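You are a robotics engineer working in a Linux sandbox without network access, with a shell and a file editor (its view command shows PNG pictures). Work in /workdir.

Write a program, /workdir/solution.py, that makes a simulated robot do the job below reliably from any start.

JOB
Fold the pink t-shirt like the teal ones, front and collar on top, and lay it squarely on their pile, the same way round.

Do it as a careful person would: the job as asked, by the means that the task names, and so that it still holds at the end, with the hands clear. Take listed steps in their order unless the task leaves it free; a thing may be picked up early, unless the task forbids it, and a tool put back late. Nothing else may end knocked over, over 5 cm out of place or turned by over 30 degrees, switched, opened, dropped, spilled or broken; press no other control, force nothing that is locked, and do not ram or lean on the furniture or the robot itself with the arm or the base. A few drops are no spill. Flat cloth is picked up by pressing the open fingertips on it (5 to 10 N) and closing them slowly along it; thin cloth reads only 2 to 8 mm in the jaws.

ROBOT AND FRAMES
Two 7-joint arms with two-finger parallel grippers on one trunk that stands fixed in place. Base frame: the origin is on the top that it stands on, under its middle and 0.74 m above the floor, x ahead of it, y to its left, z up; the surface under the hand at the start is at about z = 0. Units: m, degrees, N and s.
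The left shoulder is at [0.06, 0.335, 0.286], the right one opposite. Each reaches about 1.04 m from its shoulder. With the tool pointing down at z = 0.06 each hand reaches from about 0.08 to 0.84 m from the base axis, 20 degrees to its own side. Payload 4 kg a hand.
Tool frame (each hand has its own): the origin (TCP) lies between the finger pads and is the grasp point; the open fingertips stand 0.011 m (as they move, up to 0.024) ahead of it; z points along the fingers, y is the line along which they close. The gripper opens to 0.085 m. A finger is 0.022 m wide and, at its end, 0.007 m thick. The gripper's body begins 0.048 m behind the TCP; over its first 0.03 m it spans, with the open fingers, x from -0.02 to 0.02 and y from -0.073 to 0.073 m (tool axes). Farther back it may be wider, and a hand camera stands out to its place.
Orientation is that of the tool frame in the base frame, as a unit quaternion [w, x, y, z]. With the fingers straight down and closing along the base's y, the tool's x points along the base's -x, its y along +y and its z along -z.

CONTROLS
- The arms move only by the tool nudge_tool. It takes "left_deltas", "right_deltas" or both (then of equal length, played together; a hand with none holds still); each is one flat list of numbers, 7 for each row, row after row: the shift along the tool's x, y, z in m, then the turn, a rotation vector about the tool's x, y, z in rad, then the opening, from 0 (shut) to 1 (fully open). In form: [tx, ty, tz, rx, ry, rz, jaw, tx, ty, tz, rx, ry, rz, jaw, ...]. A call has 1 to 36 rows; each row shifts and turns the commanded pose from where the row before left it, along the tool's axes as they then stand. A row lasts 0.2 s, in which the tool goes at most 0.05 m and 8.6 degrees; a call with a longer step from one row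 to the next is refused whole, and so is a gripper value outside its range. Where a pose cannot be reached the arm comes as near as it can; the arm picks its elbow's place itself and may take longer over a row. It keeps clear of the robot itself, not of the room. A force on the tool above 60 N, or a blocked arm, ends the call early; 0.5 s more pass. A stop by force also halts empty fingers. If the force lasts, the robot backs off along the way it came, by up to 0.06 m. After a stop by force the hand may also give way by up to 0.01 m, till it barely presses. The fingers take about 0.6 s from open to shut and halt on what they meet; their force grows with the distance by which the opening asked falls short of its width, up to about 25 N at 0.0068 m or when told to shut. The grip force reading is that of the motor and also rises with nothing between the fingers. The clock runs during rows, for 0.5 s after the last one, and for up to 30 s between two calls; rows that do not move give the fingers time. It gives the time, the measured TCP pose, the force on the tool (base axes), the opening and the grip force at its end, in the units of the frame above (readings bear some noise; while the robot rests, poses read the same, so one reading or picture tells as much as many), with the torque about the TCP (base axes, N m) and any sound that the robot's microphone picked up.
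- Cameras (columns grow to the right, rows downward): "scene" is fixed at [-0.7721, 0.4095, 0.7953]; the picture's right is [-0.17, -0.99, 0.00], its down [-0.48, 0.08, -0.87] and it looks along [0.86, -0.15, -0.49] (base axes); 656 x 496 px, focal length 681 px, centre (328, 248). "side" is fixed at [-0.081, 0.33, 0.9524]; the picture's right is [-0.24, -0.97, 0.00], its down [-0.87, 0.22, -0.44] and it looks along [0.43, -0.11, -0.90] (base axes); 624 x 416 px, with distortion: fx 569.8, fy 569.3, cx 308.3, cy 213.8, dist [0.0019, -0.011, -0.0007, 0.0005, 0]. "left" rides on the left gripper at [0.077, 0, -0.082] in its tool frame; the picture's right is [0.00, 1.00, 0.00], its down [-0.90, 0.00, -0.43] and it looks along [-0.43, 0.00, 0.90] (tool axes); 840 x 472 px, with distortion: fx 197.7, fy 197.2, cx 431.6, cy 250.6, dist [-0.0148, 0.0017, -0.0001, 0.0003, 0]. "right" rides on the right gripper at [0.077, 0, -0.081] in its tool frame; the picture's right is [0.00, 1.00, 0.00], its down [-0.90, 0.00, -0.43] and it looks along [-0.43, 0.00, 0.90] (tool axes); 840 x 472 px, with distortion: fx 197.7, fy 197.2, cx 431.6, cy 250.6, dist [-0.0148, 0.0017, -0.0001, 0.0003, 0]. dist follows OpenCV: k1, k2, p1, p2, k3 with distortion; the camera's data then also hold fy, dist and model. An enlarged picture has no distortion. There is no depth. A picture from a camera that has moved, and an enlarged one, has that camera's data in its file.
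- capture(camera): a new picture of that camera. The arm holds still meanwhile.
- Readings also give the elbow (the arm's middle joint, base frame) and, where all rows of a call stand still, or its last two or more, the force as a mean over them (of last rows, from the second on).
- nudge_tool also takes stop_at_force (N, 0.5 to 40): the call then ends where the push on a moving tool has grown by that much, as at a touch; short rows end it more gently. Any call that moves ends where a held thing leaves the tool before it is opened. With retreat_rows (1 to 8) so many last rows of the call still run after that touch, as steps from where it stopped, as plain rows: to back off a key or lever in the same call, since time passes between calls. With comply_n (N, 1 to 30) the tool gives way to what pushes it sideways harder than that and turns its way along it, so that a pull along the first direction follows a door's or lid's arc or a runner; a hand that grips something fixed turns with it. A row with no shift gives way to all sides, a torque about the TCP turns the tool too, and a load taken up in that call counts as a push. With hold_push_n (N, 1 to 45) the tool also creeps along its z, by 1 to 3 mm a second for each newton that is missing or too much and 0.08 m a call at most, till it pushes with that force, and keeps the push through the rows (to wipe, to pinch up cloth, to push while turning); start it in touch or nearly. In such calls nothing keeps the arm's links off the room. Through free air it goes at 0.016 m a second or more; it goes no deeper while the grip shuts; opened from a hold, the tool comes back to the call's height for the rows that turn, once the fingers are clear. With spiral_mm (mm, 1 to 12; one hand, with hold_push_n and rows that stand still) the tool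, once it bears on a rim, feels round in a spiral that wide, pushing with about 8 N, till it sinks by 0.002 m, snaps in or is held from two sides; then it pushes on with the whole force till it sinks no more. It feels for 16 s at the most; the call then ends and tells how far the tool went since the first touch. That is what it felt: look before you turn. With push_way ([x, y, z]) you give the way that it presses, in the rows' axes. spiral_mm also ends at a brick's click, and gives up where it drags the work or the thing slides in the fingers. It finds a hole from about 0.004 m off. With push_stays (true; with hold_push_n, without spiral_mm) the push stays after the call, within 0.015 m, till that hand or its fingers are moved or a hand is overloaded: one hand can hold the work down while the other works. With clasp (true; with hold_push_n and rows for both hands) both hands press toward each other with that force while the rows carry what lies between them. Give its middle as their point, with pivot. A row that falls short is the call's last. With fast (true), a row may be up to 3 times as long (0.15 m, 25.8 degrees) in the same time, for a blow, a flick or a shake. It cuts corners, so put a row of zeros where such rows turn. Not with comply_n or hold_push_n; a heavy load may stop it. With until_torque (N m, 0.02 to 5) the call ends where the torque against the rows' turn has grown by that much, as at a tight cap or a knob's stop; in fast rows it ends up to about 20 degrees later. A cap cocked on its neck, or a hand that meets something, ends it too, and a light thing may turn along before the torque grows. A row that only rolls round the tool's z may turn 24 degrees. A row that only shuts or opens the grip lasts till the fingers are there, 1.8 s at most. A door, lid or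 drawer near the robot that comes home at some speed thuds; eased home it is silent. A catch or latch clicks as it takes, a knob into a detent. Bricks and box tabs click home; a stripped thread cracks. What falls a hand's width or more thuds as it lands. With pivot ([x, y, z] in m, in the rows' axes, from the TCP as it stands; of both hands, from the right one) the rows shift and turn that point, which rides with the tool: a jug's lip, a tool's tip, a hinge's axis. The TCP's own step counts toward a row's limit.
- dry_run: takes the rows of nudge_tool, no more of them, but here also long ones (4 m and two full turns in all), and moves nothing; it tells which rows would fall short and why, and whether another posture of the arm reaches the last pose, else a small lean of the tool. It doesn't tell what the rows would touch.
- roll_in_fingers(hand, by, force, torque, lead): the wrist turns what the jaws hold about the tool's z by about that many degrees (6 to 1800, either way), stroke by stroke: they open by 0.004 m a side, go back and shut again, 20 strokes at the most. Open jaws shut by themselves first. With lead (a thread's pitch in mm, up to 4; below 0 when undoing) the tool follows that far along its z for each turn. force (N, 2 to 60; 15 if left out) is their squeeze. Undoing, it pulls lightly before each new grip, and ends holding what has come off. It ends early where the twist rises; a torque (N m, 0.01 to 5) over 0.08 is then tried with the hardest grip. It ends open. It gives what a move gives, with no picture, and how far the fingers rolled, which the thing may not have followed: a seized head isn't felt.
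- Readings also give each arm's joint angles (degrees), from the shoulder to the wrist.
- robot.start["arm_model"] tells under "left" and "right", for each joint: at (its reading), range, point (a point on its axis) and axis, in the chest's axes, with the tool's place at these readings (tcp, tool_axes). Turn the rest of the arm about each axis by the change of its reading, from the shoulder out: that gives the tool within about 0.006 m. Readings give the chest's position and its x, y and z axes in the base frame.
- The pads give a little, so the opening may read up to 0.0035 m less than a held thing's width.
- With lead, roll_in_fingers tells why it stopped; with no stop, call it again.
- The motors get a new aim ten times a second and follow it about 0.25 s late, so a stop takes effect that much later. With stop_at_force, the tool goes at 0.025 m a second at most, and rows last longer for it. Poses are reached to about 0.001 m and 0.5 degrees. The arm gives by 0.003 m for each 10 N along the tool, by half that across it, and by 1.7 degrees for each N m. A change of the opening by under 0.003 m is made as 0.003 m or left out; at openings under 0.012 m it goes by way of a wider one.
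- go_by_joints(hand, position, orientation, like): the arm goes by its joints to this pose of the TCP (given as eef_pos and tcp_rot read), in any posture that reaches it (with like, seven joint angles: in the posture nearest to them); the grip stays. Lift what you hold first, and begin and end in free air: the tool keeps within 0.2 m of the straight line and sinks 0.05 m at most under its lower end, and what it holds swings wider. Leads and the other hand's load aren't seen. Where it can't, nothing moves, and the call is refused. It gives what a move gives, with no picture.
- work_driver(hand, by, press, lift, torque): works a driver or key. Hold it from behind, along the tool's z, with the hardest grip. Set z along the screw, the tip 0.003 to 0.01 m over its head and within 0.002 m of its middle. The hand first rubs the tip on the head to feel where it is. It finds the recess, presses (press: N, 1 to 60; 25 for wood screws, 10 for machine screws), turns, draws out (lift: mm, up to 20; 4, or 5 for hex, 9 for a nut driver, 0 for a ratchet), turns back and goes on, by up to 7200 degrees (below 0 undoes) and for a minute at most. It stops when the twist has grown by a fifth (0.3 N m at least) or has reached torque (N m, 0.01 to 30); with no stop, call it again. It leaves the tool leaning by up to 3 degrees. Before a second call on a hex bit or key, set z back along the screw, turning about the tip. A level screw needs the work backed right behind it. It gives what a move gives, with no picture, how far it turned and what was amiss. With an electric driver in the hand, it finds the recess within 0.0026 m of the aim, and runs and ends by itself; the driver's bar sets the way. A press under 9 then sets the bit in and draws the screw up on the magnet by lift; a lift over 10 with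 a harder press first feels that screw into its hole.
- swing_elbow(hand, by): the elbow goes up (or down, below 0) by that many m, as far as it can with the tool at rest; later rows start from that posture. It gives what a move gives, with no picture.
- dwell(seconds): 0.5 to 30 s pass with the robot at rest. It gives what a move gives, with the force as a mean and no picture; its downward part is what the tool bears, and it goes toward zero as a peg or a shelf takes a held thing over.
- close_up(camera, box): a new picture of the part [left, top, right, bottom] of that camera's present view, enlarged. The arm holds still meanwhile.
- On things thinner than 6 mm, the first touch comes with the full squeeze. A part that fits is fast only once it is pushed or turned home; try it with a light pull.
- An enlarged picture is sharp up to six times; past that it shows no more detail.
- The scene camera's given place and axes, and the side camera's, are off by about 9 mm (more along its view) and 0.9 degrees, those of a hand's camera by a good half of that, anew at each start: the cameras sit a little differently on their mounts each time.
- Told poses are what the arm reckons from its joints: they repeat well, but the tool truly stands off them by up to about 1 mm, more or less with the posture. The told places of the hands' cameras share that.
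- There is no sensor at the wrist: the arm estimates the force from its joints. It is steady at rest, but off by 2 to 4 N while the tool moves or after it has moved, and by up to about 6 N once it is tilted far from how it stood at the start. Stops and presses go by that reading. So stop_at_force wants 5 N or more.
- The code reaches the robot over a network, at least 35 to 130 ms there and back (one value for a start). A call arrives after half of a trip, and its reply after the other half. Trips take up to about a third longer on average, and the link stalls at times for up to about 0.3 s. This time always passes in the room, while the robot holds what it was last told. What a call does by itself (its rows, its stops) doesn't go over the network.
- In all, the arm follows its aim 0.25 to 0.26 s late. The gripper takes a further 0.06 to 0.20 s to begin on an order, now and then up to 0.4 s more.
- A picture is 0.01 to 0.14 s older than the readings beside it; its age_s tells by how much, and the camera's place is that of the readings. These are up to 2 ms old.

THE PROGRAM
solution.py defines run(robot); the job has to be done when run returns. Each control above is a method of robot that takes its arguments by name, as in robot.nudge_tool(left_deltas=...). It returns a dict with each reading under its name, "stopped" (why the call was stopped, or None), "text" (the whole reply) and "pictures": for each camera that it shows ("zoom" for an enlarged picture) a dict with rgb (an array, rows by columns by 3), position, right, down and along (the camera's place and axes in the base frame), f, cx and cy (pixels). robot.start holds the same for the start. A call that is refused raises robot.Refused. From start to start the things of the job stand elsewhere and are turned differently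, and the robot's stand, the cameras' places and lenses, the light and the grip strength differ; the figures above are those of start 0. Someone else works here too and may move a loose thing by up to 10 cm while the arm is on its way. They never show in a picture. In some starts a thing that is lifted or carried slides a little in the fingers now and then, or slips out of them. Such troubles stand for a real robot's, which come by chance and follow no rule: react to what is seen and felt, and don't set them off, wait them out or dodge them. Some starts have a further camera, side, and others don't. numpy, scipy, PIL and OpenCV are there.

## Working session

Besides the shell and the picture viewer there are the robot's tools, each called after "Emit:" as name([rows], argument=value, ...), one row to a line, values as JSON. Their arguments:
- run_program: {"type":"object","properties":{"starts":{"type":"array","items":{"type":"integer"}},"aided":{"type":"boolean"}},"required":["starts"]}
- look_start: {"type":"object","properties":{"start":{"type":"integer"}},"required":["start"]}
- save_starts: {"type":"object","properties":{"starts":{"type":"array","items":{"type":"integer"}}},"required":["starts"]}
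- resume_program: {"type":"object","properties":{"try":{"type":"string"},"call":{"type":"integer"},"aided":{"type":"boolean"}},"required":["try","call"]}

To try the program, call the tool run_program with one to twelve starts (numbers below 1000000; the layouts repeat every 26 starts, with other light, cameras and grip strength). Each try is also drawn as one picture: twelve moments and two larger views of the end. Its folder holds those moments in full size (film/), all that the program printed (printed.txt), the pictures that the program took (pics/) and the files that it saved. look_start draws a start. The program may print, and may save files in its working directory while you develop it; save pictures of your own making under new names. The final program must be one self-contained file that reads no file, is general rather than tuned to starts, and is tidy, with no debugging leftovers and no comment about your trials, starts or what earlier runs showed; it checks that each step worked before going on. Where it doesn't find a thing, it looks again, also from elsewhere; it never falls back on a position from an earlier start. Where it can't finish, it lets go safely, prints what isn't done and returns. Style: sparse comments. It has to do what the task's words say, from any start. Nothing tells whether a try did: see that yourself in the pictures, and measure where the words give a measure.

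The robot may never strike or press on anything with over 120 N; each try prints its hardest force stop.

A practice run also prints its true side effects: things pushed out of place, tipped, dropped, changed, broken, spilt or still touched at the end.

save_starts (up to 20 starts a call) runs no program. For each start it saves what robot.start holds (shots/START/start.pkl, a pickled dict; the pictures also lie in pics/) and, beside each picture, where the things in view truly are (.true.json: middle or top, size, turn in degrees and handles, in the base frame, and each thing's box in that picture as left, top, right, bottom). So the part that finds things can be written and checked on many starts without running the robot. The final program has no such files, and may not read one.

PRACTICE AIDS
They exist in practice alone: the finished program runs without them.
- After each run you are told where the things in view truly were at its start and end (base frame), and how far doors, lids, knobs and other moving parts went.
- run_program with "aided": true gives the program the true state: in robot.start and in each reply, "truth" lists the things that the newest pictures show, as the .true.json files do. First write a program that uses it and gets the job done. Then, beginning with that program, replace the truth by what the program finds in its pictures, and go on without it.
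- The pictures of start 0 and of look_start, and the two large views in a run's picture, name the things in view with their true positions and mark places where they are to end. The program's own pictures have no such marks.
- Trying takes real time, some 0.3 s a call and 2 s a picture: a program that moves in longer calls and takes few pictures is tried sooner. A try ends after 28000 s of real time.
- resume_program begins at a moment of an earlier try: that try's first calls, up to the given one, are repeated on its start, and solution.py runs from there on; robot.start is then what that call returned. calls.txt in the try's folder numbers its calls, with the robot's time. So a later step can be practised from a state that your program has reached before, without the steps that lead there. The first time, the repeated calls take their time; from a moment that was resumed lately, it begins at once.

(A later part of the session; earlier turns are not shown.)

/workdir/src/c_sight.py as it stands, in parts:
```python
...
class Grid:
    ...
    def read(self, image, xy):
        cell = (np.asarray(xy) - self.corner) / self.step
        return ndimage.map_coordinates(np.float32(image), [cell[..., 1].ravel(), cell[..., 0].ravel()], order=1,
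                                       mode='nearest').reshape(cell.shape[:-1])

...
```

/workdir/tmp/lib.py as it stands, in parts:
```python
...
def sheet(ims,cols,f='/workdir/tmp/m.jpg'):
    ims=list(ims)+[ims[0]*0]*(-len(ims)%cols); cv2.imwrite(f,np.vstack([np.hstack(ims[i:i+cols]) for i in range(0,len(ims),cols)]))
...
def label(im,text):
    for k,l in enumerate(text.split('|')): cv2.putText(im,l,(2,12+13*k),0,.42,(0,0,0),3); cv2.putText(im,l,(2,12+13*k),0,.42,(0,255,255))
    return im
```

View /workdir/tmp/m.jpg

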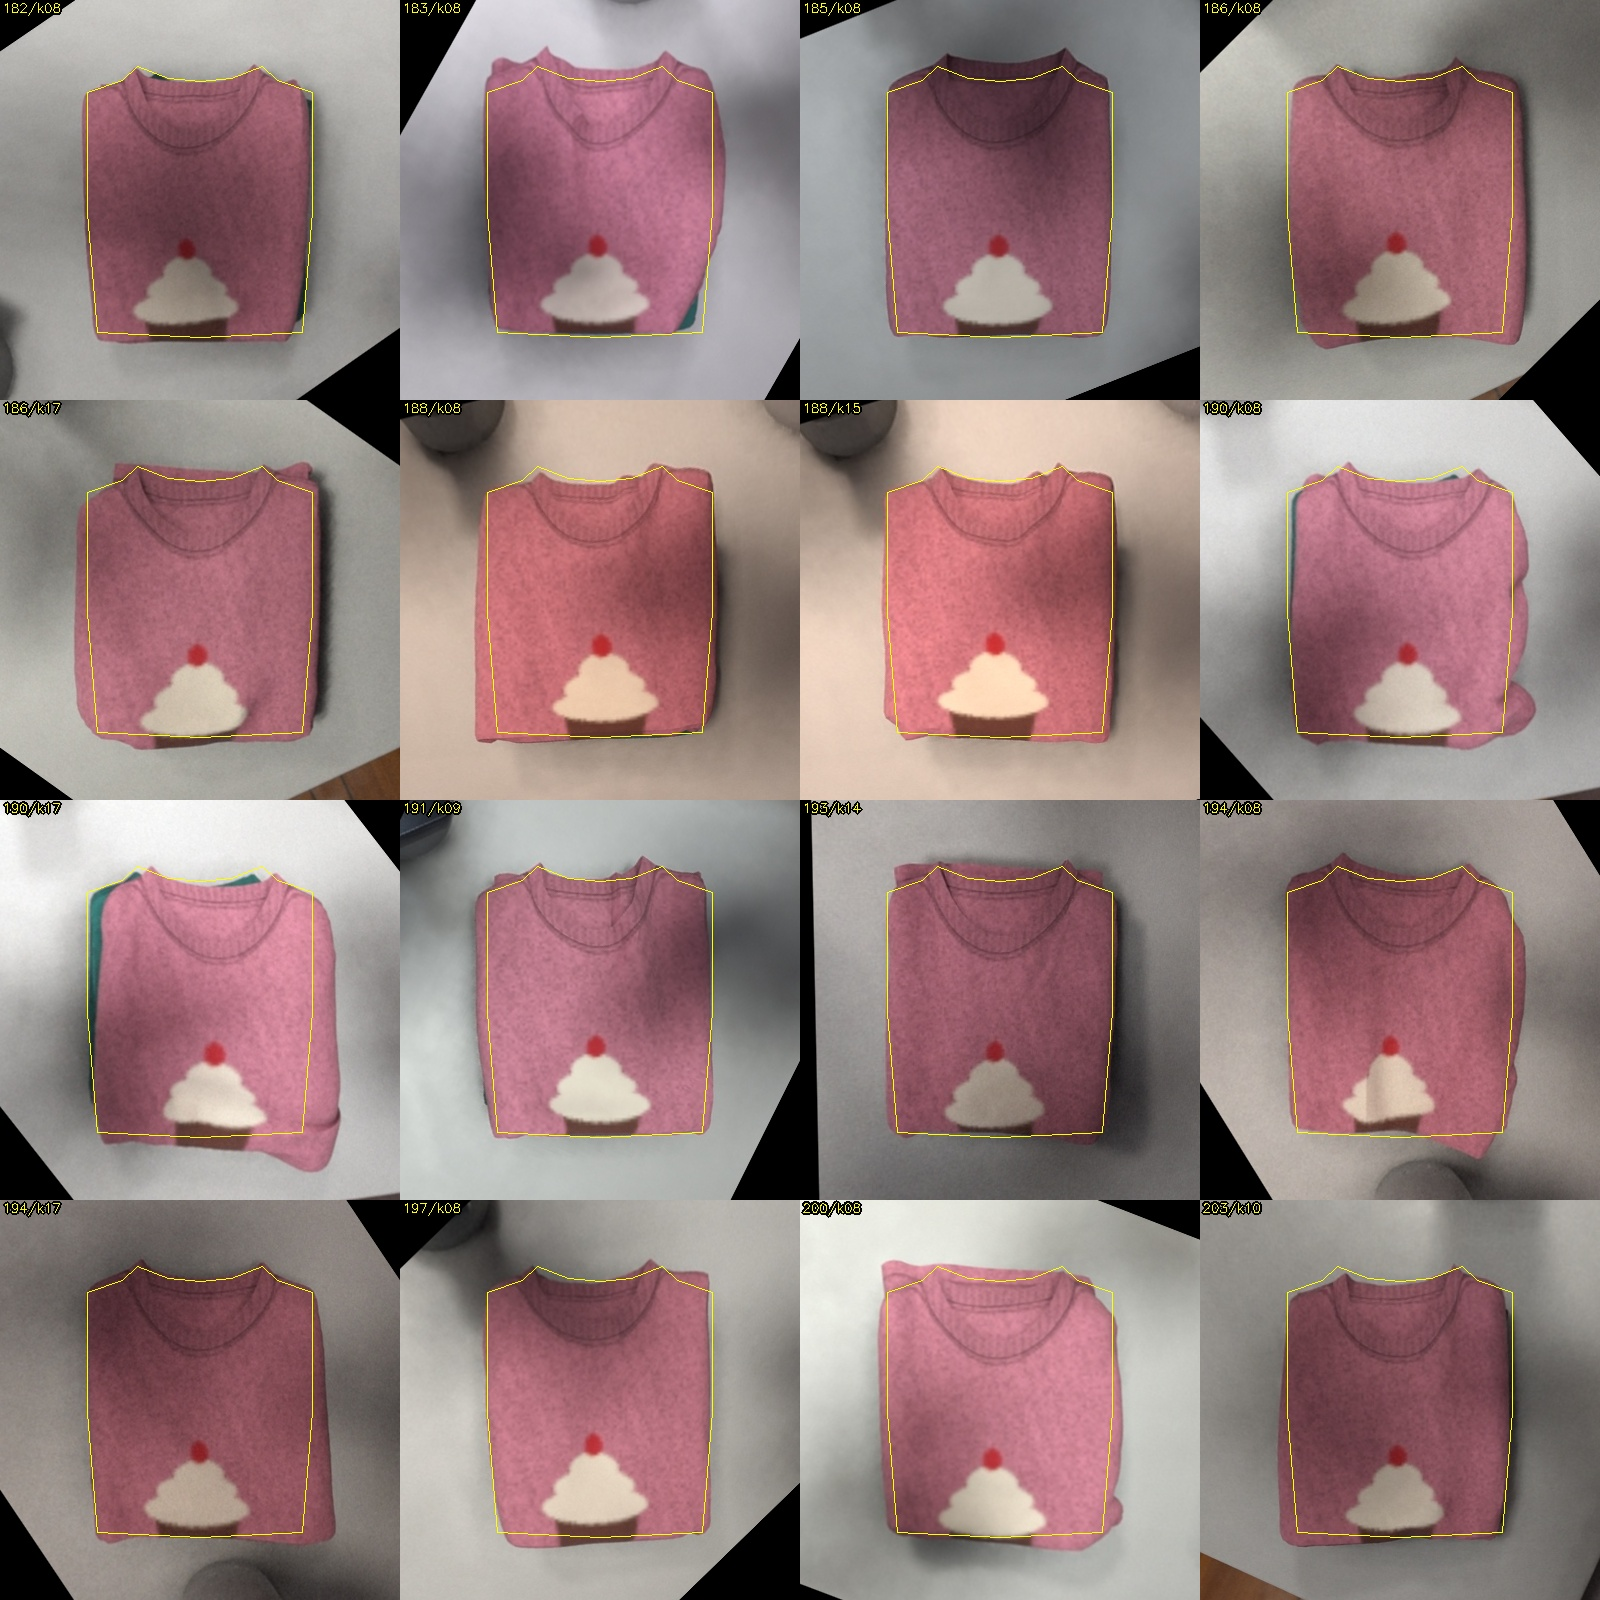

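```bash
cd /workdir; for s in 182 183 185 186 188 190 191 193 194 197 200 203; do echo == $s; grep -B4 -A9 "pile plan" runs/018_start$s/log.txt | grep -E "half True|pile plan|pinched|stretched|laid|again|taut" | sed -e 's/np.float64//g' -e 's/\([0-9]\.[0-9]\{3\}\)[0-9]*/\1/g' | cut -c1-250; done
```

```text
== 182
[174|921] pile plan 9.078 0.021 [0.272, -0.209, -1.124] [[0.349, 0.111], [0.171, 0.161]] 0.184 | o [85.1, 85.1] tip [[0.191, -0.015, 0.318], [0.267, -0.183, 0.318]] F [[1, -1, 0], [0, 0, 0]] q3 [-11.0, -0.1] None
[198|1050] pinched | o [6.1, 8.0] tip [[0.348, 0.112, 0.007], [0.17, 0.162, 0.007]] F [[-1, 2, 7], [1, 0, 6]] q3 [-1.7, -0.7] None
[204|1143] stretched 0.189 | o [4.5, 7.0] tip [[0.349, -0.148, 0.378], [0.179, -0.231, 0.376]] F [[0, -1, 0], [4, 1, -1]] q3 [-1.5, 9.8] None
[209|1252] laid True | o [4.5, 7.0] tip [[0.358, -0.167, 0.061], [0.186, -0.249, 0.062]] F [[-2, 0, 1], [2, 1, 1]] q3 [-0.2, 7.5] None
== 183
[160|832] pile plan 9.308 0.068 [0.297, 0.225, 4.708] [[0.292, 0.05], [0.386, -0.108]] 0.183 | o [85.3, 85.3] tip [[0.228, 0.338, 0.318], [0.309, 0.173, 0.239]] F [[0, -2, 0], [1, -2, 0]] q3 [0.3, -1.8] None
[184|971] pinched | o [7.7, 5.9] tip [[0.294, 0.047, 0.005], [0.386, -0.107, 0.006]] F [[1, 0, 8], [-1, -1, 7]] q3 [-0.9, -2.2] None
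[190|1046] stretched 0.189 | o [6.5, 5.3] tip [[0.392, 0.245, 0.376], [0.203, 0.245, 0.376]] F [[-1, -2, -2], [2, -2, 0]] q3 [-5.3, -7.0] None
[196|1152] laid True | o [6.8, 5.3] tip [[0.392, 0.225, 0.062], [0.201, 0.225, 0.063]] F [[-2, 1, 0], [3, 0, 0]] q3 [-2.8, -1.2] None
== 185
[165|932] pile plan 5.807 0.0 [0.288, 0.166, 1.537] [[0.44, -0.152], [0.262, -0.199]] 0.184 | o [85.1, 85.1] tip [[0.377, 0.222, 0.319], [0.296, -0.03, 0.239]] F [[1, -1, 0], [0, -1, 0]] q3 [1.3, -2.4] None
[191|1099] pinched | o [4.9, 7.6] tip [[0.44, -0.155, 0.007], [0.261, -0.2, 0.007]] F [[0, 0, 7], [0, 0, 7]] q3 [0.3, -1.3] None
[197|1281] stretched 0.191 | o [4.9, 6.8] tip [[0.383, 0.144, 0.374], [0.192, 0.15, 0.376]] F [[-2, 0, -1], [1, 0, 0]] q3 [4.7, -22.2] None
[204|1471] laid True | o [4.9, 6.8] tip [[0.385, 0.162, 0.063], [0.192, 0.169, 0.061]] F [[-3, 0, 0], [1, -2, 0]] q3 [2.0, -20.6] None
== 186
[160|858] pile plan 7.782 0.0 [0.366, 0.421, 1.14] [[0.313, 0.063], [0.491, 0.018]] 0.183 | o [85.3, 85.3] tip [[0.272, 0.403, 0.398], [0.35, 0.237, 0.238]] F [[1, 1, -1], [-2, -1, -1]] q3 [1.5, -2.2] None
[184|1001] pinched | o [8.1, 6.7] tip [[0.313, 0.063, 0.007], [0.49, 0.018, 0.006]] F [[-1, -1, 8], [-1, -1, 7]] q3 [-0.6, -0.2] None
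[189|1077] stretched 0.188 | o [7.2, 6.4] tip [[0.271, 0.441, 0.378], [0.443, 0.365, 0.373]] F [[1, -2, -2], [-3, 1, -5]] q3 [23.8, -2.5] None
[194|1178] laid True | o [7.2, 6.4] tip [[0.281, 0.461, 0.062], [0.453, 0.38, 0.061]] F [[0, -2, 0], [-3, 2, -3]] q3 [30.5, -3.5] None
[483|4064] pile plan 11.345 0.005 [0.363, 0.424, 1.132] [[0.407, -0.085], [0.355, -0.265]] 0.187 | o [85.3, 85.3] tip [[0.271, 0.401, 0.318], [0.352, 0.235, 0.238]] F [[0, 0, -2], [1, 0, -1]] q3 [0.8, -1.3] None
[505|4184] pinched | o [6.4, 6.7] tip [[0.406, -0.087, 0.005], [0.356, -0.265, 0.006]] F [[-2, 1, 7], [0, 0, 7]] q3 [-2.8, 1.5] None
[512|5044] stretched 0.192 | o [4.1, 5.5] tip [[0.267, 0.446, 0.38], [0.441, 0.366, 0.374]] F [[2, 1, -1], [-3, 3, -6]] q3 [19.8, -20.8] None
[519|5188] laid True | o [4.1, 4.1] tip [[0.277, 0.466, 0.062], [0.45, 0.384, 0.062]] F [[0, 1, -1], [-2, 0, -3]] q3 [23.8, -10.4] None
== 188
[173|1060] pile plan 7.13 0.271 [0.258, 0.162, 1.339] [[0.412, -0.151], [0.36, -0.326]] 0.183 | o [85.2, 85.2] tip [[0.254, 0.138, 0.318], [0.177, -0.029, 0.239]] F [[0, -2, -1], [1, 1, -1]] q3 [6.9, -9.4] None
[196|1234] pinched | o [7.2, 6.8] tip [[0.413, -0.154, 0.006], [0.361, -0.325, 0.006]] F [[-1, 0, 7], [0, 1, 7]] q3 [-2.8, 1.0] None
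[201|1304] stretched 0.185 | o [6.4, 6.0] tip [[0.162, 0.162, 0.375], [0.342, 0.122, 0.375]] F [[1, -2, -2], [0, -1, -2]] q3 [4.1, -26.4] None
[206|1406] laid True | o [6.4, 6.0] tip [[0.165, 0.184, 0.062], [0.35, 0.141, 0.062]] F [[-1, -3, -2], [-2, 0, 1]] q3 [9.2, -20.0] None
[443|3915] pile plan 7.492 0.367 [0.262, 0.159, 1.291] [[0.413, -0.152], [0.361, -0.328]] 0.184 | o [85.2, 85.2] tip [[0.336, 0.136, 0.318], [0.177, -0.03, 0.318]] F [[-2, 0, -1], [0, 0, -1]] q3 [-2.4, -2.4] None
[462|4058] pinched | o [6.0, 6.8] tip [[0.415, -0.154, 0.006], [0.362, -0.327, 0.006]] F [[-4, 0, 7], [0, -1, 7]] q3 [-1.0, 1.1] None
[469|4144] stretched 0.189 | o [6.0, 5.2] tip [[0.167, 0.165, 0.378], [0.348, 0.112, 0.378]] F [[2, 1, -3], [-2, -1, 0]] q3 [10.2, -26.9] None
[474|4297] laid True | o [6.0, 5.2] tip [[0.171, 0.184, 0.062], [0.354, 0.133, 0.062]] F [[1, -2, 0], [-3, 2, 2]] q3 [15.7, -20.2] None
== 190
[174|1004] pile plan 15.943 4.789 [0.263, 0.043, 4.513] [[0.284, -0.089], [0.128, -0.184]] 0.183 | o [85.1, 85.1] tip [[0.291, 0.151, 0.318], [0.209, -0.015, 0.238]] F [[1, 0, 0], [0, 1, -2]] q3 [8.7, -3.7] None
[200|1230] pinched | o [4.6, 7.3] tip [[0.281, -0.093, 0.01], [0.126, -0.186, 0.01]] F [[1, 3, 6], [-1, 1, 8]] q3 [-5.5, -1.7] None
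[207|1319] stretched 0.188 | o [3.8, 6.3] tip [[0.173, 0.08, 0.377], [0.358, 0.045, 0.376]] F [[3, -1, 0], [-2, 2, -2]] q3 [-2.6, 10.5] None
[212|1405] laid True | o [3.8, 6.3] tip [[0.17, 0.062, 0.062], [0.355, 0.024, 0.064]] F [[2, 0, 2], [-1, 2, -2]] q3 [-0.1, 10.1] None
[564|5461] pile plan 15.825 1.764 [0.267, 0.048, 4.569] [[0.338, -0.139], [0.156, -0.18]] 0.187 | o [85.1, 85.1] tip [[0.29, 0.241, 0.318], [0.288, -0.014, 0.238]] F [[1, 1, 1], [0, 1, -2]] q3 [1.2, -0.5] None
[594|5621] again ['left'] | o [3.2, 5.9] tip [[0.332, -0.142, 0.009], [0.153, -0.182, 0.009]] F [[2, 2, 8], [-3, 1, 9]] q3 [-4.0, -2.9] None
[603|5733] pinched | o [3.5, 5.9] tip [[0.332, -0.141, 0.009], [0.153, -0.182, 0.009]] F [[1, 1, 6], [-4, 0, 6]] q3 [-4.6, -2.9] None
[611|5787] stretched 0.192 | o [3.2, 4.9] tip [[0.176, 0.081, 0.375], [0.365, 0.051, 0.378]] F [[3, -1, 1], [-2, 1, 0]] q3 [-5.2, 15.0] None
[617|5838] laid True | o [3.2, 4.9] tip [[0.171, 0.061, 0.062], [0.363, 0.034, 0.064]] F [[0, -1, 0], [0, 2, 0]] q3 [-8.7, 17.7] None
== 191
[210|1375] pile plan 5.946 0.286 [0.27, 0.143, 1.161] [[0.426, -0.226], [0.337, -0.386]] 0.184 | o [85.2, 84.8] tip [[0.341, 0.123, 0.318], [0.183, -0.043, 0.319]] F [[0, 0, 0], [1, 0, 0]] q3 [-3.1, -2.6] None
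[230|1571] pinched | o [7.6, 8.0] tip [[0.426, -0.229, 0.006], [0.337, -0.386, 0.006]] F [[-1, -1, 7], [1, 1, 6]] q3 [-0.2, 0.0] None
[236|1750] stretched 0.188 | o [7.2, 7.2] tip [[0.175, 0.161, 0.378], [0.349, 0.087, 0.375]] F [[2, 0, 0], [-1, 0, 1]] q3 [16.5, -28.4] None
[242|1920] laid True | o [7.2, 7.2] tip [[0.184, 0.179, 0.063], [0.356, 0.106, 0.063]] F [[2, -1, 2], [-1, 0, 0]] q3 [16.1, -20.6] None
== 193
[365|3454] pile plan 6.166 0.068 [0.371, 0.282, 3.476] [[0.3, 0.104], [0.122, 0.107]] 0.178 | o [84.8, 85.2] tip [[0.37, 0.35, 0.318], [0.451, 0.184, 0.239]] F [[1, 1, -1], [0, 0, -1]] q3 [5.7, -2.9] None
[385|3646] pinched | o [6.7, 5.6] tip [[0.3, 0.103, 0.007], [0.123, 0.108, 0.007]] F [[1, -1, 7], [0, 0, 7]] q3 [-1.7, -0.3] None
[391|3741] stretched 0.183 | o [6.0, 4.3] tip [[0.359, 0.374, 0.378], [0.42, 0.202, 0.374]] F [[1, -2, -2], [-2, 4, -3]] q3 [24.0, -8.9] None
[397|3842] laid True | o [6.0, 4.3] tip [[0.341, 0.368, 0.062], [0.401, 0.194, 0.063]] F [[1, 0, -1], [-1, 1, 1]] q3 [23.9, -2.8] None
== 194
[183|1041] pile plan 9.659 0.299 [0.26, -0.237, 7.832] [[0.317, 0.285], [0.409, 0.127]] 0.183 | o [85.1, 85.1] tip [[0.283, -0.182, 0.238], [0.203, -0.347, 0.318]] F [[1, -1, 0], [2, 2, 0]] q3 [-2.1, 1.1] None
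[203|1202] pinched | o [6.5, 4.7] tip [[0.316, 0.286, 0.008], [0.407, 0.13, 0.007]] F [[1, -1, 7], [1, 0, 7]] q3 [2.3, 0.4] None
[210|1376] stretched 0.188 | o [4.7, 4.7] tip [[0.166, -0.253, 0.377], [0.354, -0.258, 0.376]] F [[3, 0, 0], [-2, 0, 0]] q3 [-22.5, 8.1] None
[216|1497] laid True | o [4.7, 4.7] tip [[0.164, -0.237, 0.063], [0.354, -0.237, 0.061]] F [[4, -1, 2], [-2, -1, 0]] q3 [-22.5, 12.5] None
[545|5284] pile plan 9.395 0.321 [0.262, -0.237, 7.792] [[0.362, 0.204], [0.404, 0.029]] 0.18 | o [85.1, 85.1] tip [[0.285, -0.18, 0.238], [0.204, -0.345, 0.318]] F [[0, -1, -1], [3, 1, -1]] q3 [-1.4, 0.3] None
[571|5475] pinched | o [6.1, 6.5] tip [[0.362, 0.204, 0.006], [0.405, 0.031, 0.007]] F [[1, -2, 7], [1, 1, 8]] q3 [1.1, 1.4] None
[578|5575] stretched 0.184 | o [4.7, 6.5] tip [[0.17, -0.248, 0.378], [0.353, -0.263, 0.375]] F [[4, -2, 0], [-2, 0, 0]] q3 [-14.4, 0.9] None
[586|5681] laid True | o [4.7, 6.5] tip [[0.169, -0.232, 0.064], [0.353, -0.243, 0.062]] F [[5, -2, 1], [-3, 1, 1]] q3 [-16.4, 5.4] None
== 197
[169|940] pile plan 5.17 0.0 [0.272, 0.119, 1.148] [[0.445, -0.25], [0.351, -0.405]] 0.182 | o [85.3, 85.3] tip [[0.336, 0.1, 0.318], [0.178, -0.066, 0.318]] F [[-1, 0, 2], [1, 1, -1]] q3 [-2.5, -0.1] None
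[188|1088] pinched | o [7.6, 7.6] tip [[0.446, -0.252, 0.006], [0.353, -0.405, 0.006]] F [[-1, 0, 7], [1, 2, 7]] q3 [-3.0, 1.6] None
[194|1186] stretched 0.187 | o [6.8, 6.8] tip [[0.177, 0.139, 0.376], [0.349, 0.064, 0.373]] F [[2, 0, 0], [-3, 0, -2]] q3 [7.4, -25.7] None
[201|1288] laid True | o [6.8, 6.8] tip [[0.186, 0.156, 0.063], [0.357, 0.08, 0.063]] F [[-1, -2, 1], [0, -1, 0]] q3 [6.3, -19.0] None
== 200
[172|879] pile plan 5.517 0.001 [0.271, -0.048, 7.515] [[0.322, 0.362], [0.415, 0.207]] 0.181 | o [84.9, 85.3] tip [[0.198, 0.015, 0.319], [0.274, -0.154, 0.318]] F [[-2, 2, -2], [0, 0, 0]] q3 [-8.1, 3.2] None
[190|949] pinched | o [6.5, 6.5] tip [[0.322, 0.363, 0.008], [0.415, 0.211, 0.007]] F [[-2, 1, 7], [-1, 0, 7]] q3 [4.4, 0.1] None
[196|1066] stretched 0.187 | o [5.9, 5.3] tip [[0.176, -0.034, 0.378], [0.352, -0.096, 0.376]] F [[1, 0, -1], [-2, 2, 0]] q3 [-41.2, 5.2] None
[202|1220] laid True | o [5.6, 5.3] tip [[0.182, -0.019, 0.062], [0.358, -0.079, 0.062]] F [[-1, 1, 0], [-2, 0, 0]] q3 [-28.0, 9.9] None
== 203
[244|2183] pile plan 5.871 0.132 [0.292, 0.424, 1.996] [[0.456, 0.095], [0.275, 0.093]] 0.181 | o [84.7, 85.1] tip [[0.256, 0.401, 0.398], [0.334, 0.235, 0.238]] F [[3, -1, 1], [0, 1, -1]] q3 [1.4, -1.6] None
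[261|2275] pinched | o [6.7, 6.7] tip [[0.456, 0.094, 0.007], [0.277, 0.094, 0.006]] F [[1, 1, 6], [0, -3, 7]] q3 [-0.8, 1.5] None
[266|2402] stretched 0.186 | o [6.3, 6.3] tip [[0.384, 0.445, 0.376], [0.215, 0.367, 0.374]] F [[0, -2, 0], [1, 2, -1]] q3 [21.8, -13.9] None
[272|2546] laid True | o [6.3, 6.3] tip [[0.377, 0.463, 0.062], [0.207, 0.384, 0.063]] F [[1, -3, 2], [2, 0, 1]] q3 [22.9, -11.3] None
```

```bash
cd /workdir; cat tmp/lib.py; ls runs/018_start190; python3 - <<'EOF'
exec(open('/workdir/tmp/lib.py').read())
ims=[]
for s,k in ((190,'07'),(190,'16'),(194,'07'),(185,'07')):
    for c in ('scene','side','left'):
        f=f'/workdir/runs/018_start{s}/w{k}_pilehang_{c}.jpg'
        im=cv2.imread(f) if os.path.exists(f) else np.zeros((416,624,3),np.uint8)
        ims.append(label(cv2.resize(im,(656,int(656*im.shape[0]/im.shape[1]))),f'{s} {k} {c}'))
ims=[cv2.copyMakeBorder(i,0,496-i.shape[0],0,0,cv2.BORDER_CONSTANT) for i in ims]
sheet(ims,3)
EOF
```

```text
import pickle,time,glob,json,sys,os
exec(''.join(open(f).read() for f in sorted(glob.glob('/workdir/src/[a-d]_*.py'))))
def pic(f):
    p=json.load(open(f[:-3]+'json')); p['rgb']=cv2.imread(f)[...,::-1].copy(); return p
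FIX=np.vstack([POST]+[[[0.06,y,z,0.052] for z in np.arange(0.03,0.35,0.04)] for y in (0.335,-0.335)])
def looks(run,s):
    out=[]
    for f in sorted(glob.glob(f'/workdir/runs/{run}_start{s}/v*_left.jpg')):
        tag=f.split('_')[-2]
        if tag[0]!='L' and tag!='first': continue
        n=int(os.path.basename(f)[1:3]); g=glob.glob(f'/workdir/runs/{run}_start{s}/v{n+1:02d}_*_right.jpg')[0]
        a,b=pic(f),pic(g); out.append((tag.lstrip('L'),[View(a,'left',FIX),View(b,'right',FIX)],b))
    return out
def show(im):  # map -> picture with x up, y to the left
    return np.ascontiguousarray(np.swapaxes(im,0,1)[::-1,::-1])
def colour(v,g,z=0.003):
    u,w=v.pixels(np.dstack([g.xy,g.xy[...,0]*0+z])); return cv2.remap(v.rgb[...,::-1],u,w,cv2.INTER_LINEAR)
def sheet(ims,cols,f='/workdir/tmp/m.jpg'):
    ims=list(ims)+[ims[0]*0]*(-len(ims)%cols); cv2.imwrite(f,np.vstack([np.hstack(ims[i:i+cols]) for i in range(0,len(ims),cols)]))
def load(f):
    d=pickle.load(open(f,'rb')); V=[]
    for v in d['views']:
        rgb=cv2.imdecode(v['jpg'],1)[...,::-1].copy(); k=v['k']; A=v['told'][1]
        x=View(dict(rgb=rgb,position=v['told'][0],right=A[:,0],down=A[:,1],along=A[:,2],f=k[0,0],fy=k[1,1],cx=k[0,2],cy=k[1,2],dist=v['lens']),v['hand'])
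        x.clear=np.unpackbits(v['clear'])[:x.clear.size].reshape(x.clear.shape); x.correct(v['error']); V.append(x)
    d['V']=V; d['tag']=os.path.basename(f)[:-4]; return d
def label(im,text):
    for k,l in enumerate(text.split('|')): cv2.putText(im,l,(2,12+13*k),0,.42,(0,0,0),3); cv2.putText(im,l,(2,12+13*k),0,.42,(0,255,255))
    return im
calls.txt
film
film.png
k01_first.pkl
k02_pilelook.pkl
k03_start.pkl
k04_ends.pkl
k05_hem.pkl
k06_half.pkl
k07_pilelook.pkl
k08_pile.pkl
k09_ends.pkl
k10_ends.pkl
k11_ends.pkl
k12_ends.pkl
k13_ends.pkl
k14_side.pkl
k15_half.pkl
k16_pilelook.pkl
k17_pile.pkl
log.txt
pics
printed.txt
solution.py
w05_halfhang_left.jpg
w05_halfhang_scene.jpg
w05_halfhang_side.jpg
w07_pilehang_left.jpg
w07_pilehang_scene.jpg
w07_pilehang_side.jpg
w14_halfhang_left.jpg
w14_halfhang_scene.jpg
w14_halfhang_side.jpg
w16_pilehang_left.jpg
w16_pilehang_scene.jpg
w16_pilehang_side.jpg
```

View /workdir/tmp/m.jpg

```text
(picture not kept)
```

```bash
cd /workdir; cat src/a_core.py
```

```text
"""Fold the pink t-shirt like the teal ones and lay it on their pile."""
import heapq
import itertools
from collections import namedtuple

import cv2
import numpy as np
from scipy import ndimage, optimize
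from scipy.spatial.transform import Rotation

HANDS = ('left', 'right')
UP = np.array([0.0, 0.0, 1.0])
JAW = 0.085
PAD = 0.022  # from the TCP to the ends of the shut fingers


def rot(axis, angle):
    angle = np.asarray(angle, float)
    i, j = (axis + 1) % 3, (axis + 2) % 3
    m = np.zeros(angle.shape + (3, 3))
    m[..., axis, axis] = 1
    m[..., i, i] = m[..., j, j] = np.cos(angle)
    m[..., j, i] = np.sin(angle)
    m[..., i, j] = -np.sin(angle)
    return m


def facing(yaw, tilt=0.0, side=0.0):
    """Fingers down, camera toward yaw; tilt swings the fingers toward the camera, side across it."""
    return rot(2, yaw) @ rot(1, -np.asarray(tilt)) @ rot(0, np.pi + np.asarray(side))


def rotvec(m):
    return Rotation.from_matrix(m).as_rotvec()


def turned(v):
    return Rotation.from_rotvec(v).as_matrix()


def wrap(a):
    return (a + np.pi) % (2 * np.pi) - np.pi


def unit(v):
    return v / (np.linalg.norm(v, axis=-1, keepdims=True) + 1e-12)


def heading(v):
    return np.arctan2(v[..., 1], v[..., 0])


def along(a):
    return np.stack([np.cos(a), np.sin(a)], -1)


def perp(v):
    return np.stack([-v[..., 1], v[..., 0]], -1)


def dist(a, b):
    return np.linalg.norm(np.subtract(a, b), axis=-1)


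def at(xy, z):
    return np.array([xy[0], xy[1], z], float)


def over(x, limit):
    return np.maximum(x - limit, 0)


# ---------------------------------------------------------------- arms

TOOL_BALLS = np.array([[0, 0, -0.22, 0.048], [0, 0, -0.14, 0.046], [0.05, 0.024, -0.163, 0.03], [0.05, -0.024, -0.163, 0.03],
                       [0, 0.024, -0.072, 0.039], [0, -0.024, -0.072, 0.039], [0.077, 0, -0.092, 0.024], [0, 0, -0.012, 0.026]])
RADII = np.r_[[0.066] * 3, [0.06] * 3, TOOL_BALLS[:, 3]]
POST = np.array([[0.01, 0, 0.05, 0.065]] + [[-0.06, 0, z, 0.03] for z in np.arange(0.1, 1.0, 0.05)])


class Arm:
    """Angles are swing, shoulder, upper arm roll, elbow, forearm roll, wrist and hand roll."""

    def __init__(self, model, chest):
        pts, side = np.array(model['point']) + chest, np.sign(model['axis'][0][2])
        self.shoulder = at(pts[0], pts[1, 2])
        self.upper, self.fore = dist(pts[3], pts[1]), dist(pts[5], pts[3])
        self.hand = dist(np.array(model['tcp']) + chest, pts[5])
        self.signs = np.array([side, 1, -side, 1, -side, 1, -side])
        self.limit = np.array(model['range'])[:, 1]
        self.column = np.array([[*self.shoulder[:2], z, 0.052] for z in np.arange(0.03, 0.3, 0.05)])

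    def solve(self, p, r):
        """The angles for a tool pose, with the elbow straight up."""
        w = p - self.hand * r[..., 2] - self.shoulder
        reach = np.linalg.norm(w, axis=-1)
        bend = np.arccos(np.clip((reach ** 2 - self.upper ** 2 - self.fore ** 2) / (2 * self.upper * self.fore), -1, 1))
        lean = (np.arctan2(np.hypot(w[..., 0], w[..., 1]), w[..., 2])
                - np.arctan2(self.fore * np.sin(bend), self.upper + self.fore * np.cos(bend)))
        swing = heading(w)
        m = rot(1, -lean - bend) @ rot(2, -swing) @ r * [-1, -1, 1]
        roll = wrap(2 * np.arctan2(m[..., 1, 2], m[..., 0, 2])) / 2
        m = rot(2, -roll) @ m
        wrist = np.arctan2(m[..., 0, 2], m[..., 2, 2])
        return np.stack([swing, lean, 0 * lean, bend, roll, wrist, np.arctan2(m[..., 1, 0], m[..., 1, 1])], -1)

    def links(self, q):
        upper = rot(2, q[..., 0]) @ rot(1, q[..., 1])
        fore = upper @ rot(2, q[..., 2]) @ rot(1, q[..., 3])
        r = fore @ rot(2, q[..., 4]) @ rot(1, q[..., 5]) @ rot(2, q[..., 6]) * [-1, -1, 1]
        elbow = self.shoulder + self.upper * upper[..., 2]
        wrist = elbow + self.fore * fore[..., 2]
        return wrist + self.hand * r[..., 2], r, elbow, wrist

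    def balls(self, q):
        p, r, elbow, wrist = self.links(q)
        arm = [a + (b - a) * k / 3 for a, b in ((self.shoulder, elbow), (elbow, wrist)) for k in (1, 2, 3)]
        return np.concatenate([np.stack(arm, -2), p[..., None, :] + TOOL_BALLS[:, :3] @ np.swapaxes(r, -1, -2)], -2)

    def strain(self, q, roll=1.0):
        """Above 1 near the joints' ends and the singular postures."""
        d = np.degrees(np.abs(q))
        room = self.limit - d
        return ((over(14, room[..., [0, 6]]) / 5) ** 2).sum(-1) + (over(7, room[..., 3]) / 2.5) ** 2 \
            + (over(10, room[..., 5]) / 4) ** 2 + (over(32, d[..., 3]) / 8) ** 2 + (over(roll * d[..., 4], 35) / 25) ** 2 \
            + (over(d[..., 6], 110) / 120) ** 2

    def drift(self, path, q):
        """The angles that the least joint motion gives along a path of poses."""
        angles = []
        for goal, turn in path:
            for _ in range(2):
                r, p, axes, points = np.eye(3), self.shoulder, [], []
                for axis, angle, length in zip((2, 1, 2, 1, 2, 1, 2), q, (0, 0, self.upper, 0, self.fore, 0, self.hand)):
                    axes.append(r[:, axis])
                    points.append(p)
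                    r = r @ rot(axis, angle)
                    p = p + length * r[:, 2]
                jacobian = np.c_[np.cross(axes, p - points), axes].T
                error = np.r_[goal - p, np.cross((r * [-1, -1, 1]).T, turn.T).sum(0) / 2]
                q = q + jacobian.T @ np.linalg.solve(jacobian @ jacobian.T + 1e-4 * np.eye(6), error)
            angles.append(q)
        return np.array(angles)

    def stops(self, start, goal):
        """The start, the goal and postures to pass through on the way."""
        raised = [self.solve(p + z * UP, r) for p, r, _, _ in map(self.links, (start, goal)) for z in (0.1, 0.22)]
        parked = [np.array([swing, lean, 0, bend, 0, min(np.pi - lean - bend, 1.8), (start[6] + goal[6]) / 2])
                  for swing in (start[0], (start[0] + goal[0]) / 2, goal[0], 0, 0.5 * np.sign(self.shoulder[1]))
                  for lean, bend in ((0.05, 1.45), (0.45, 1.1), (0.7, 0.7))]
        return np.array([start, goal] + [q for q in raised + parked if self.strain(q) < 4])


def gap(a, ra, b, rb):
    d = (a * a).sum(-1)[..., :, None] + (b * b).sum(-1)[..., None, :] - 2 * a @ np.swapaxes(b, -1, -2)
    return (np.sqrt(np.maximum(d, 0)) - ra[:, None] - rb).min((-1, -2))


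def crowding(clearance):
    return (over(0.03, clearance) / 0.014) ** 2


def lines(start, poses, pace=None, swing=0.145):
    """Straight lines through the poses, the hands in step."""
    rows, last = {h: [] for h in poses}, dict(start)
    for goals in zip(*poses.values()):
        goals = dict(zip(poses, goals))
        turn = {h: rotvec(last[h][1].T @ g['r']) for h, g in goals.items()}
        n = int(np.ceil(max(max(dist(g['p'], last[h][0]) / (pace or g['speed']), np.linalg.norm(turn[h]) / swing, 0.5)
                            for h, g in goals.items())))
        for h, g in goals.items():
            p, r = last[h]
            rows[h] += [(p + (g['p'] - p) * i / n, r @ turned(turn[h] * i / n)) for i in range(1, n + 1)]
            last[h] = g['p'], g['r']
    return rows


# A place for the fingertips: the jaws close along `jaws`, give or take `slack` degrees; `level` keeps both tips at one height.
Way = namedtuple('Way', 'p jaws slack level speed', defaults=(False, 0.04))
Plan = namedtuple('Plan', 'cost worst poses lift down end')


class Planner:
    def __init__(self, start):
        self.arm = {h: Arm(start['arm_model'][h], np.array(start['chest position'])) for h in HANDS}
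        self.fixed = np.vstack([POST] + [a.column for a in self.arm.values()])
        self.shun = {h: np.vstack([POST, self.arm[h].column, self.arm[other].column + [0, 0, 0.04, 0.02]])
                     for h, other in zip(HANDS, HANDS[::-1])}
        self.walls = []

    def clearance(self, hand, balls, floor=-0.005):
        """How far the arm stays from the robot's stand, the walls and a level floor."""
        shun = self.shun[hand]
        return np.min([gap(balls[..., 3:, :], RADII[3:], shun[:, :3], shun[:, 3]) + 0.005, (balls[..., :-1, 2] - RADII[:-1]).min(-1) - floor]
                      + [(offset - balls[..., :2] @ normal - RADII).min(-1) - 0.01 for normal, offset in self.walls], 0)

    def hindrance(self, hand, q, roll=1.0):
        balls = self.arm[hand].balls(q)
        return self.arm[hand].strain(q, roll) + crowding(self.clearance(hand, balls)), balls

    def route(self, stops, here=(0, 0), barred=()):
        """The cheapest clear way to the goals, one arm at a time and straight in its joints, as pairs of stops."""
        still = [self.arm[h].balls(q) for h, q in zip(HANDS, stops)]
        need = min(0.02, gap(still[0][:2], RADII, still[1][:2], RADII).min(),
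                   *(self.clearance(h, balls[:2]).min() for h, balls in zip(HANDS, still))) - 0.005
        share, queue, done = np.linspace(0, 1, 17)[:, None, None], [(0, 0, [here])], set()
        while queue:
            _, cost, path = heapq.heappop(queue)
            here = path[-1]
            if here == (1, 1):
                return path[1:]
            if here in done:
                continue
            done.add(here)
            for n, h in enumerate(HANDS):
                change = stops[n] - stops[n][here[n]]
                balls = self.arm[h].balls(stops[n][here[n]] + share * change)
                clear = np.minimum(self.clearance(h, balls), gap(balls, RADII, still[1 - n][here[1 - n]], RADII)).min(0)
                tips = balls[:, :, -1]
                sink = np.minimum(np.minimum(tips[0, :, 2], tips[-1, :, 2]), 0.16) - tips[:, :, 2].min(0)
                stray = dist(tips, tips[0] + share * (tips[-1] - tips[0])).max(0)
                extra = 1 + 0.3 * np.abs(change).max(1) + 2 * crowding(clear - 0.02)
                for k in np.flatnonzero((clear > need) & (sink < 0.015) & (stray < 0.17)):
                    there = (here[0], k) if n else (k, here[1])
                    if there not in done and (here, there) not in barred:
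                        heapq.heappush(queue, (cost + extra[k] + sum(i != 1 for i in there), cost + extra[k], path + [there]))
        return None

    def choices(self, hand, way, most=70):
        offs = np.radians(np.arange(-way.slack, way.slack + 1, 15))
        twist = np.r_[offs, offs + np.pi]
        yaws = way.jaws + np.pi / 2 + twist
        tilts = np.radians([0, -10, 10, -20, 20, -30, 30, -40, 40, -50, 50][:9 if way.level else 11])
        sides = np.radians([0] if way.level else [0, -15, 15, -30, 30, -45, 45])
        k, tilt, side = (g.ravel() for g in np.meshgrid(np.arange(len(yaws)), tilts, sides))
        r = facing(yaws[k], tilt, side)
        p = way.p - PAD * r[..., 2] + np.outer(0.011 * np.abs(np.sin(tilt)) * way.level, UP)
        q = self.arm[hand].solve(p, r)
        cost, balls = self.hindrance(hand, q)
        hard = cost.copy()
        cost = cost + (tilt / 0.6) ** 2 * (1.0 if way.level else 0.25) + (side / 0.6) ** 2 * 0.4
        cost = cost + (over(0.22, dist(balls[:, 5, :2], self.arm[hand].shoulder[:2])) / 0.06) ** 2
        cost = cost + 0.3 * (wrap(2 * twist[k]) / 2) ** 2 / np.radians(max(way.slack, 15)) ** 2
        rank = np.zeros(len(k))
        for i in range(len(yaws)):
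            rank[k == i] = cost[k == i].argsort().argsort()
        keep = np.lexsort((cost, rank + 100 * (hard > 12)))[:most]
        return dict(p=p[keep], r=r[keep], q=q[keep], cost=cost[keep], hard=hard[keep], balls=balls[keep], twist=twist[k][keep])

    def plan(self, ways, now=None):
        """Best tool orientations for a list of both hands' ways: total cost, worst hindrance, poses by hand."""
        steps = [[self.choices(h, way[h]) for h in HANDS] for way in ways]
        total, back, pairs = None, [], []
        for k, (a, b) in enumerate(steps):
            pair = crowding(gap(a['balls'][:, None], RADII, b['balls'][None], RADII))
            pairs.append(pair)
            here = pair + a['cost'][:, None] + b['cost']
            if k == 0:
                if now:
                    first = [self.change(now[h], c) for h, c in zip(HANDS, steps[0])]
                    here = here + first[0].T + first[1]
                total = here
                continue
            ta, tb = (self.change(u, v) for u, v in zip(steps[k - 1], steps[k]))
            part = total[:, None, :] + ta[:, :, None]
            ia, part = part.argmin(0), part.min(0)
            part = part[:, :, None] + tb[None]
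            back.append((ia, part.argmin(1)))
            total = part.min(1) + here
        i, j = np.unravel_index(total.argmin(), total.shape)
        picks = [(i, j)]
        for ia, ib in back[::-1]:
            j = ib[i, j]
            i = ia[i, j]
            picks.insert(0, (i, j))
        worst = max(pair[i, j] + max(a['hard'][i], b['hard'][j]) for pair, (a, b), (i, j) in zip(pairs, steps, picks))
        poses = {h: [dict({key: s[n][key][ij[n]] for key in ('p', 'r', 'q', 'twist')}, speed=way[h].speed)
                     for s, ij, way in zip(steps, picks, ways)] for n, h in enumerate(HANDS)}
        return total.min(), worst, poses

    def rehearse(self, poses):
        """The worst hindrance on the lines between the poses, with the elbows where they would drift."""
        rows = lines({h: (poses[h][0]['p'], poses[h][0]['r']) for h in HANDS}, poses, pace=0.06, swing=0.25)
        cost, balls = 0, []
        for h in HANDS:
            c, b = self.hindrance(h, self.arm[h].drift(rows[h], poses[h][0]['q']), roll=0.3)
            cost = cost + c
            balls.append(b)
        return (cost + crowding(gap(balls[0], RADII, balls[1], RADII))).max()

    def choose(self, options, rehearsals=4):
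        """The best Plan for several options, each a cost, the steps up, the steps down and the end pose."""
        plans = []
        for extra, lift, down, end in options:
            cost, worst, poses = self.plan(lift + down)
            plans.append(Plan(cost + extra, worst, poses, lift, down, end))
        plans.sort(key=lambda plan: plan.cost)
        for k, plan in enumerate(plans[:rehearsals]):
            if k and plan.cost > min(p.cost for p in plans[:k]):
                break
            worst = self.rehearse(plan.poses)
            plans[k] = plan._replace(cost=plan.cost + over(worst, plan.worst), worst=max(worst, plan.worst))
        return min(plans[:max(rehearsals, 1)], key=lambda plan: plan.cost)

    def respan(self, plan, change):
        """The plan's poses on the way down, with the hands farther apart by `change`."""
        out = unit(plan.down[0]['left'].p - plan.down[0]['right'].p) * change / 2
        shift, count = {'left': out, 'right': -out}, len(plan.lift)
        if change > -0.04:
            return {h: [dict(pose, p=pose['p'] + shift[h]) for pose in plan.poses[h][count:]] for h in HANDS}
        steps = [{h: way._replace(p=way.p + shift[h]) for h, way in step.items()} for step in plan.down]
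        return self.plan(steps, {h: plan.poses[h][count - 1] for h in HANDS})[2]

    @staticmethod
    def change(u, v):
        dq = np.atleast_2d(u['q'])[:, None] - v['q']
        dq[..., 6] += dq[..., 4] * np.cos(v['q'][:, 5])
        cost = (dq ** 2) @ [0.5, 0.5, 0, 0.5, 0.5, 1.0, 0.4] + 100.0 * (np.abs(dq[..., 6]) > 2.6) + 100.0 * (np.abs(dq[..., 4]) > 1.7)
        ru = u['r'].reshape(-1, 3, 3)
        cost = cost + 2.0 * ((ru[:, None, :, 2] - v['r'][:, :, 2]) ** 2).sum(-1)
        return cost + 5.0 * wrap(np.atleast_1d(u['twist'])[:, None] - v['twist']) ** 2


class Robot:
    def __init__(self, robot):
        self.link, self.state = robot, robot.start
        self.planner = Planner(robot.start)
        self.arm = self.planner.arm
        self.jaw = {h: min(1.0, robot.start[h + '_opening'] / JAW) for h in HANDS}

    def pose(self, hand):
        w, x, y, z = self.state[hand + '_tcp_rot']
        return np.array(self.state[hand + '_eef_pos']), Rotation.from_quat([x, y, z, w]).as_matrix()

    def tip(self, hand):
        p, r = self.pose(hand)
        return p + PAD * r[:, 2]

    def posture(self, hand):
        return np.radians(self.state[hand + '_joint angles']) * self.arm[hand].signs

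    def holds(self, hand, least=0.0009):
        return self.jaw[hand] == 0 and self.state[hand + '_opening'] > least

    def holding(self):
        return all(self.holds(h) for h in HANDS)

    def play(self, rows, **options):
        """rows: for each hand a list of (position, rotation, opening). Returns why it stopped, if it did."""
        for first in range(0, len(next(iter(rows.values()))), 36):
            args = {}
            for hand, path in rows.items():
                p, r = self.pose(hand)
                flat = []
                for p1, r1, jaw in path[first:first + 36]:
                    longest = 0.14 if options.get('fast') else 0.0495
                    shift, turn = r.T @ (p1 - p), rotvec(r.T @ r1)
                    shift *= min(1, longest / (np.linalg.norm(shift) + 1e-12))
                    turn *= min(1, 3 * longest / (np.linalg.norm(turn) + 1e-12))
                    flat += [*shift, *turn, min(max(jaw, 0), 1)]
                    p, r = p + r @ shift, r @ turned(turn)
                args[hand + '_deltas'] = [float(v) for v in flat]
                self.jaw[hand] = flat[-1]
            self.state = self.link.nudge_tool(**args, **options)
            if self.state['stopped']:
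                self.note('STOP', self.state['text'][:300])
                return self.state['stopped']
            if not options and max(dist(self.pose(h)[0], path[:first + 36][-1][0]) for h, path in rows.items()) > 0.025:
                self.note('SHORT', self.state['text'][:400])
                return 'the hand fell short'
        return None

    def rows(self, poses, jaw=None):
        rows = lines({h: self.pose(h) for h in poses}, poses)
        return {h: [(p, r, (jaw or {}).get(h, self.jaw[h])) for p, r in rows[h]] for h in rows}

    def follow(self, poses, jaw=None, **options):
        return self.play(self.rows(poses, jaw), **options)

    def shift(self, moves, speed=0.04, jaw=None, **options):
        return self.follow({h: [dict(p=self.pose(h)[0] + d, r=self.pose(h)[1], speed=speed)] for h, d in moves.items()}, jaw, **options)

    def stops(self, goal):
        return [self.arm[h].stops(self.posture(h), goal[h]) for h in HANDS]

    def travel(self, goal):
        """Empty hands through free air to the arm angles in goal. Tells whether they got there."""
        stops, here, barred = self.stops(goal), (0, 0), set()
        while here != (1, 1):
            route = self.planner.route(stops, here, barred)
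            if route is None or len(barred) > 10:
                self.note('NOROUTE', len(barred))
                return False
            n = int(route[0][0] == here[0])
            arm, q = self.arm[HANDS[n]], stops[n][route[0][n]]
            p, r, _, _ = arm.links(q)
            try:
                self.state = self.link.go_by_joints(hand=HANDS[n], position=p.tolist(), like=np.degrees(q * arm.signs).tolist(),
                                                    orientation=np.roll(Rotation.from_matrix(r).as_quat(), 1).tolist())
            except self.link.Refused as refusal:
                self.note('REFUSED', HANDS[n], here, route[0], np.degrees(q), refusal)
                barred.add((here, route[0]))
                continue
            self.note('went', HANDS[n], [int(k) for k in route[0]], np.degrees(np.abs(q - self.posture(HANDS[n])).max()), dist(self.pose(HANDS[n])[0], p))
            if self.state['stopped']:
                self.note('STOPJ', self.state['text'][:300])
                return False
            here = route[0]
        return True
```

```bash
cd /workdir; cat tmp/an1.py; cat tmp/d2.py; head -c 1500 runs/018_start190/calls.txt
```

```text
exec(open('/workdir/tmp/lib.py').read())
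import re,ast
np.set_printoptions(suppress=True,linewidth=200)
def rec(l):
    m=re.search(r'\| o (\[.*?\]) tip (\[\[.*?\]\]) F',l); return np.array(ast.literal_eval(m[1])),np.array(ast.literal_eval(m[2]))
for D in sorted(glob.glob(f'/workdir/runs/{sys.argv[1]}_start*')):
    L=[l for l in open(D+'/log.txt') if l[0]=='[']; piles=sorted(glob.glob(D+'/k*_pile.pkl')); n=0
    for i,l in enumerate(L):
        if ' pile plan ' not in l: continue
        nx=lambda w:next(x for x in L[i:] if x.split()[1]==w)
        if n>=len(piles): continue
        f=piles[n]; n+=1; k=int(os.path.basename(f)[1:3]); hf=[x for x in sorted(glob.glob(D+'/k*_half.pkl')) if int(os.path.basename(x)[1:3])<k][-1]
        d=load(hf); c=Cloth(d['V'],d['spot'],d['edges']); h=Half(c,Front(c))
        if not h.found: print(D,'nohalf'); continue
        o,t=rec(nx('pinched')); o2,_=rec(nx('stretched')); o3,t3=rec(nx('laid'))
        g=local(t,h.pose); cr=g[:,1].argmin(); e=load(f); c2=Cloth(e['V'],e['spot'],e['edges'],PILE_TOP+0.012); fr=Front(c2); w=flaws(c2,fr,e["pile"],.75); e3=local(t3,e['pile'])
        if not fr.found: print(D,'nofront'); continue
        ch=local(place(CHERRY,fr.pose),e['pile'])[1]; ch0=local(place(CHERRY,Front(c).pose),h.pose)[1]
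        print(D[-3:],HANDS[cr],'crease',g[cr].round(3),o[cr],o2[cr],o3[cr],'collar',g[1-cr].round(3),o[1-cr],o2[1-cr],o3[1-cr],'end',e3[cr].round(3),e3[1-cr].round(3),'low',flaws.last[1],'cherry',round(ch,3),'grew',round(ch-flaws.last[1]-ch0,3),'sh',round(h.shoulders[np.sign(g[0,0])],3),'hem',round(h.ends[np.sign(g[0,0])],3),'turn',round(np.degrees(wrap(e['pile'][2]-h.pose[2]))))
exec(open('/workdir/tmp/lib.py').read())
np.set_printoptions(suppress=True,linewidth=200)
for f in sorted(glob.glob(f'/workdir/runs/{sys.argv[1]}_start*/k*_pile.pkl')):
    d=load(f); c=Cloth(d['V'],d['spot'],d['edges'],PILE_TOP+0.012); fr=Front(c); p=d['pile']; w=flaws(c,fr,p,.75); L=flaws.last
    print(f[14:26],f[-12:-9],L[:4],L[4:].round(2),w)
1 8.3 s go_by_joints
2 16.0 s go_by_joints
3 16.1 s capture
4 16.2 s capture
5 20.7 s go_by_joints
6 23.0 s go_by_joints
7 23.0 s close_up
8 23.1 s close_up
9 27.5 s go_by_joints
10 29.7 s go_by_joints
11 29.7 s close_up
12 29.8 s close_up
13 41.4 s go_by_joints
14 44.0 s go_by_joints
15 45.2 s nudge_tool
16 56.8 s nudge_tool
17 61.1 s nudge_tool
18 65.8 s nudge_tool
19 71.6 s nudge_tool
20 75.0 s nudge_tool
21 78.2 s go_by_joints
22 81.1 s go_by_joints
23 82.8 s go_by_joints
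24 82.9 s close_up
25 83.0 s close_up
26 90.7 s go_by_joints
27 97.3 s go_by_joints
28 98.7 s nudge_tool
29 101.9 s nudge_tool
30 107.3 s nudge_tool
31 108.2 s nudge_tool
32 113.6 s nudge_tool
33 116.9 s nudge_tool
34 120.2 s go_by_joints
35 123.7 s go_by_joints
36 123.8 s close_up
37 123.8 s close_up
38 132.4 s go_by_joints
39 140.1 s go_by_joints
40 142.7 s go_by_joints
41 144.0 s nudge_tool
42 151.6 s nudge_tool
43 154.9 s nudge_tool
44 155.7 s nudge_tool
45 155.8 s capture
46 155.8 s capture
47 155.9 s capture
48 159.5 s nudge_tool
49 162.7 s nudge_tool
50 164.9 s go_by_joints
51 167.8 s go_by_joints
52 167.9 s close_up
53 167.9 s close_up
54 171.1 s go_by_joints
55 174.5 s go_by_joints
56 174.6 s close_up
57 174.7 s close_up
58 180.8 s go_by_joints
59 187.3 s go_by_joints
60 188.5 s nudge_tool
61 200.0 s nudge_tool
62 205.9 s nudge_tool
63 206.7 s nudge_tool
64 206.7 s capture
65 206.8 s capture
66 206.8 s capture
67 212.2 s nudge_tool
68 215.1 s nudge_tool
69 218.2 s go_by_joints
70 221.3 s go_by_j
```

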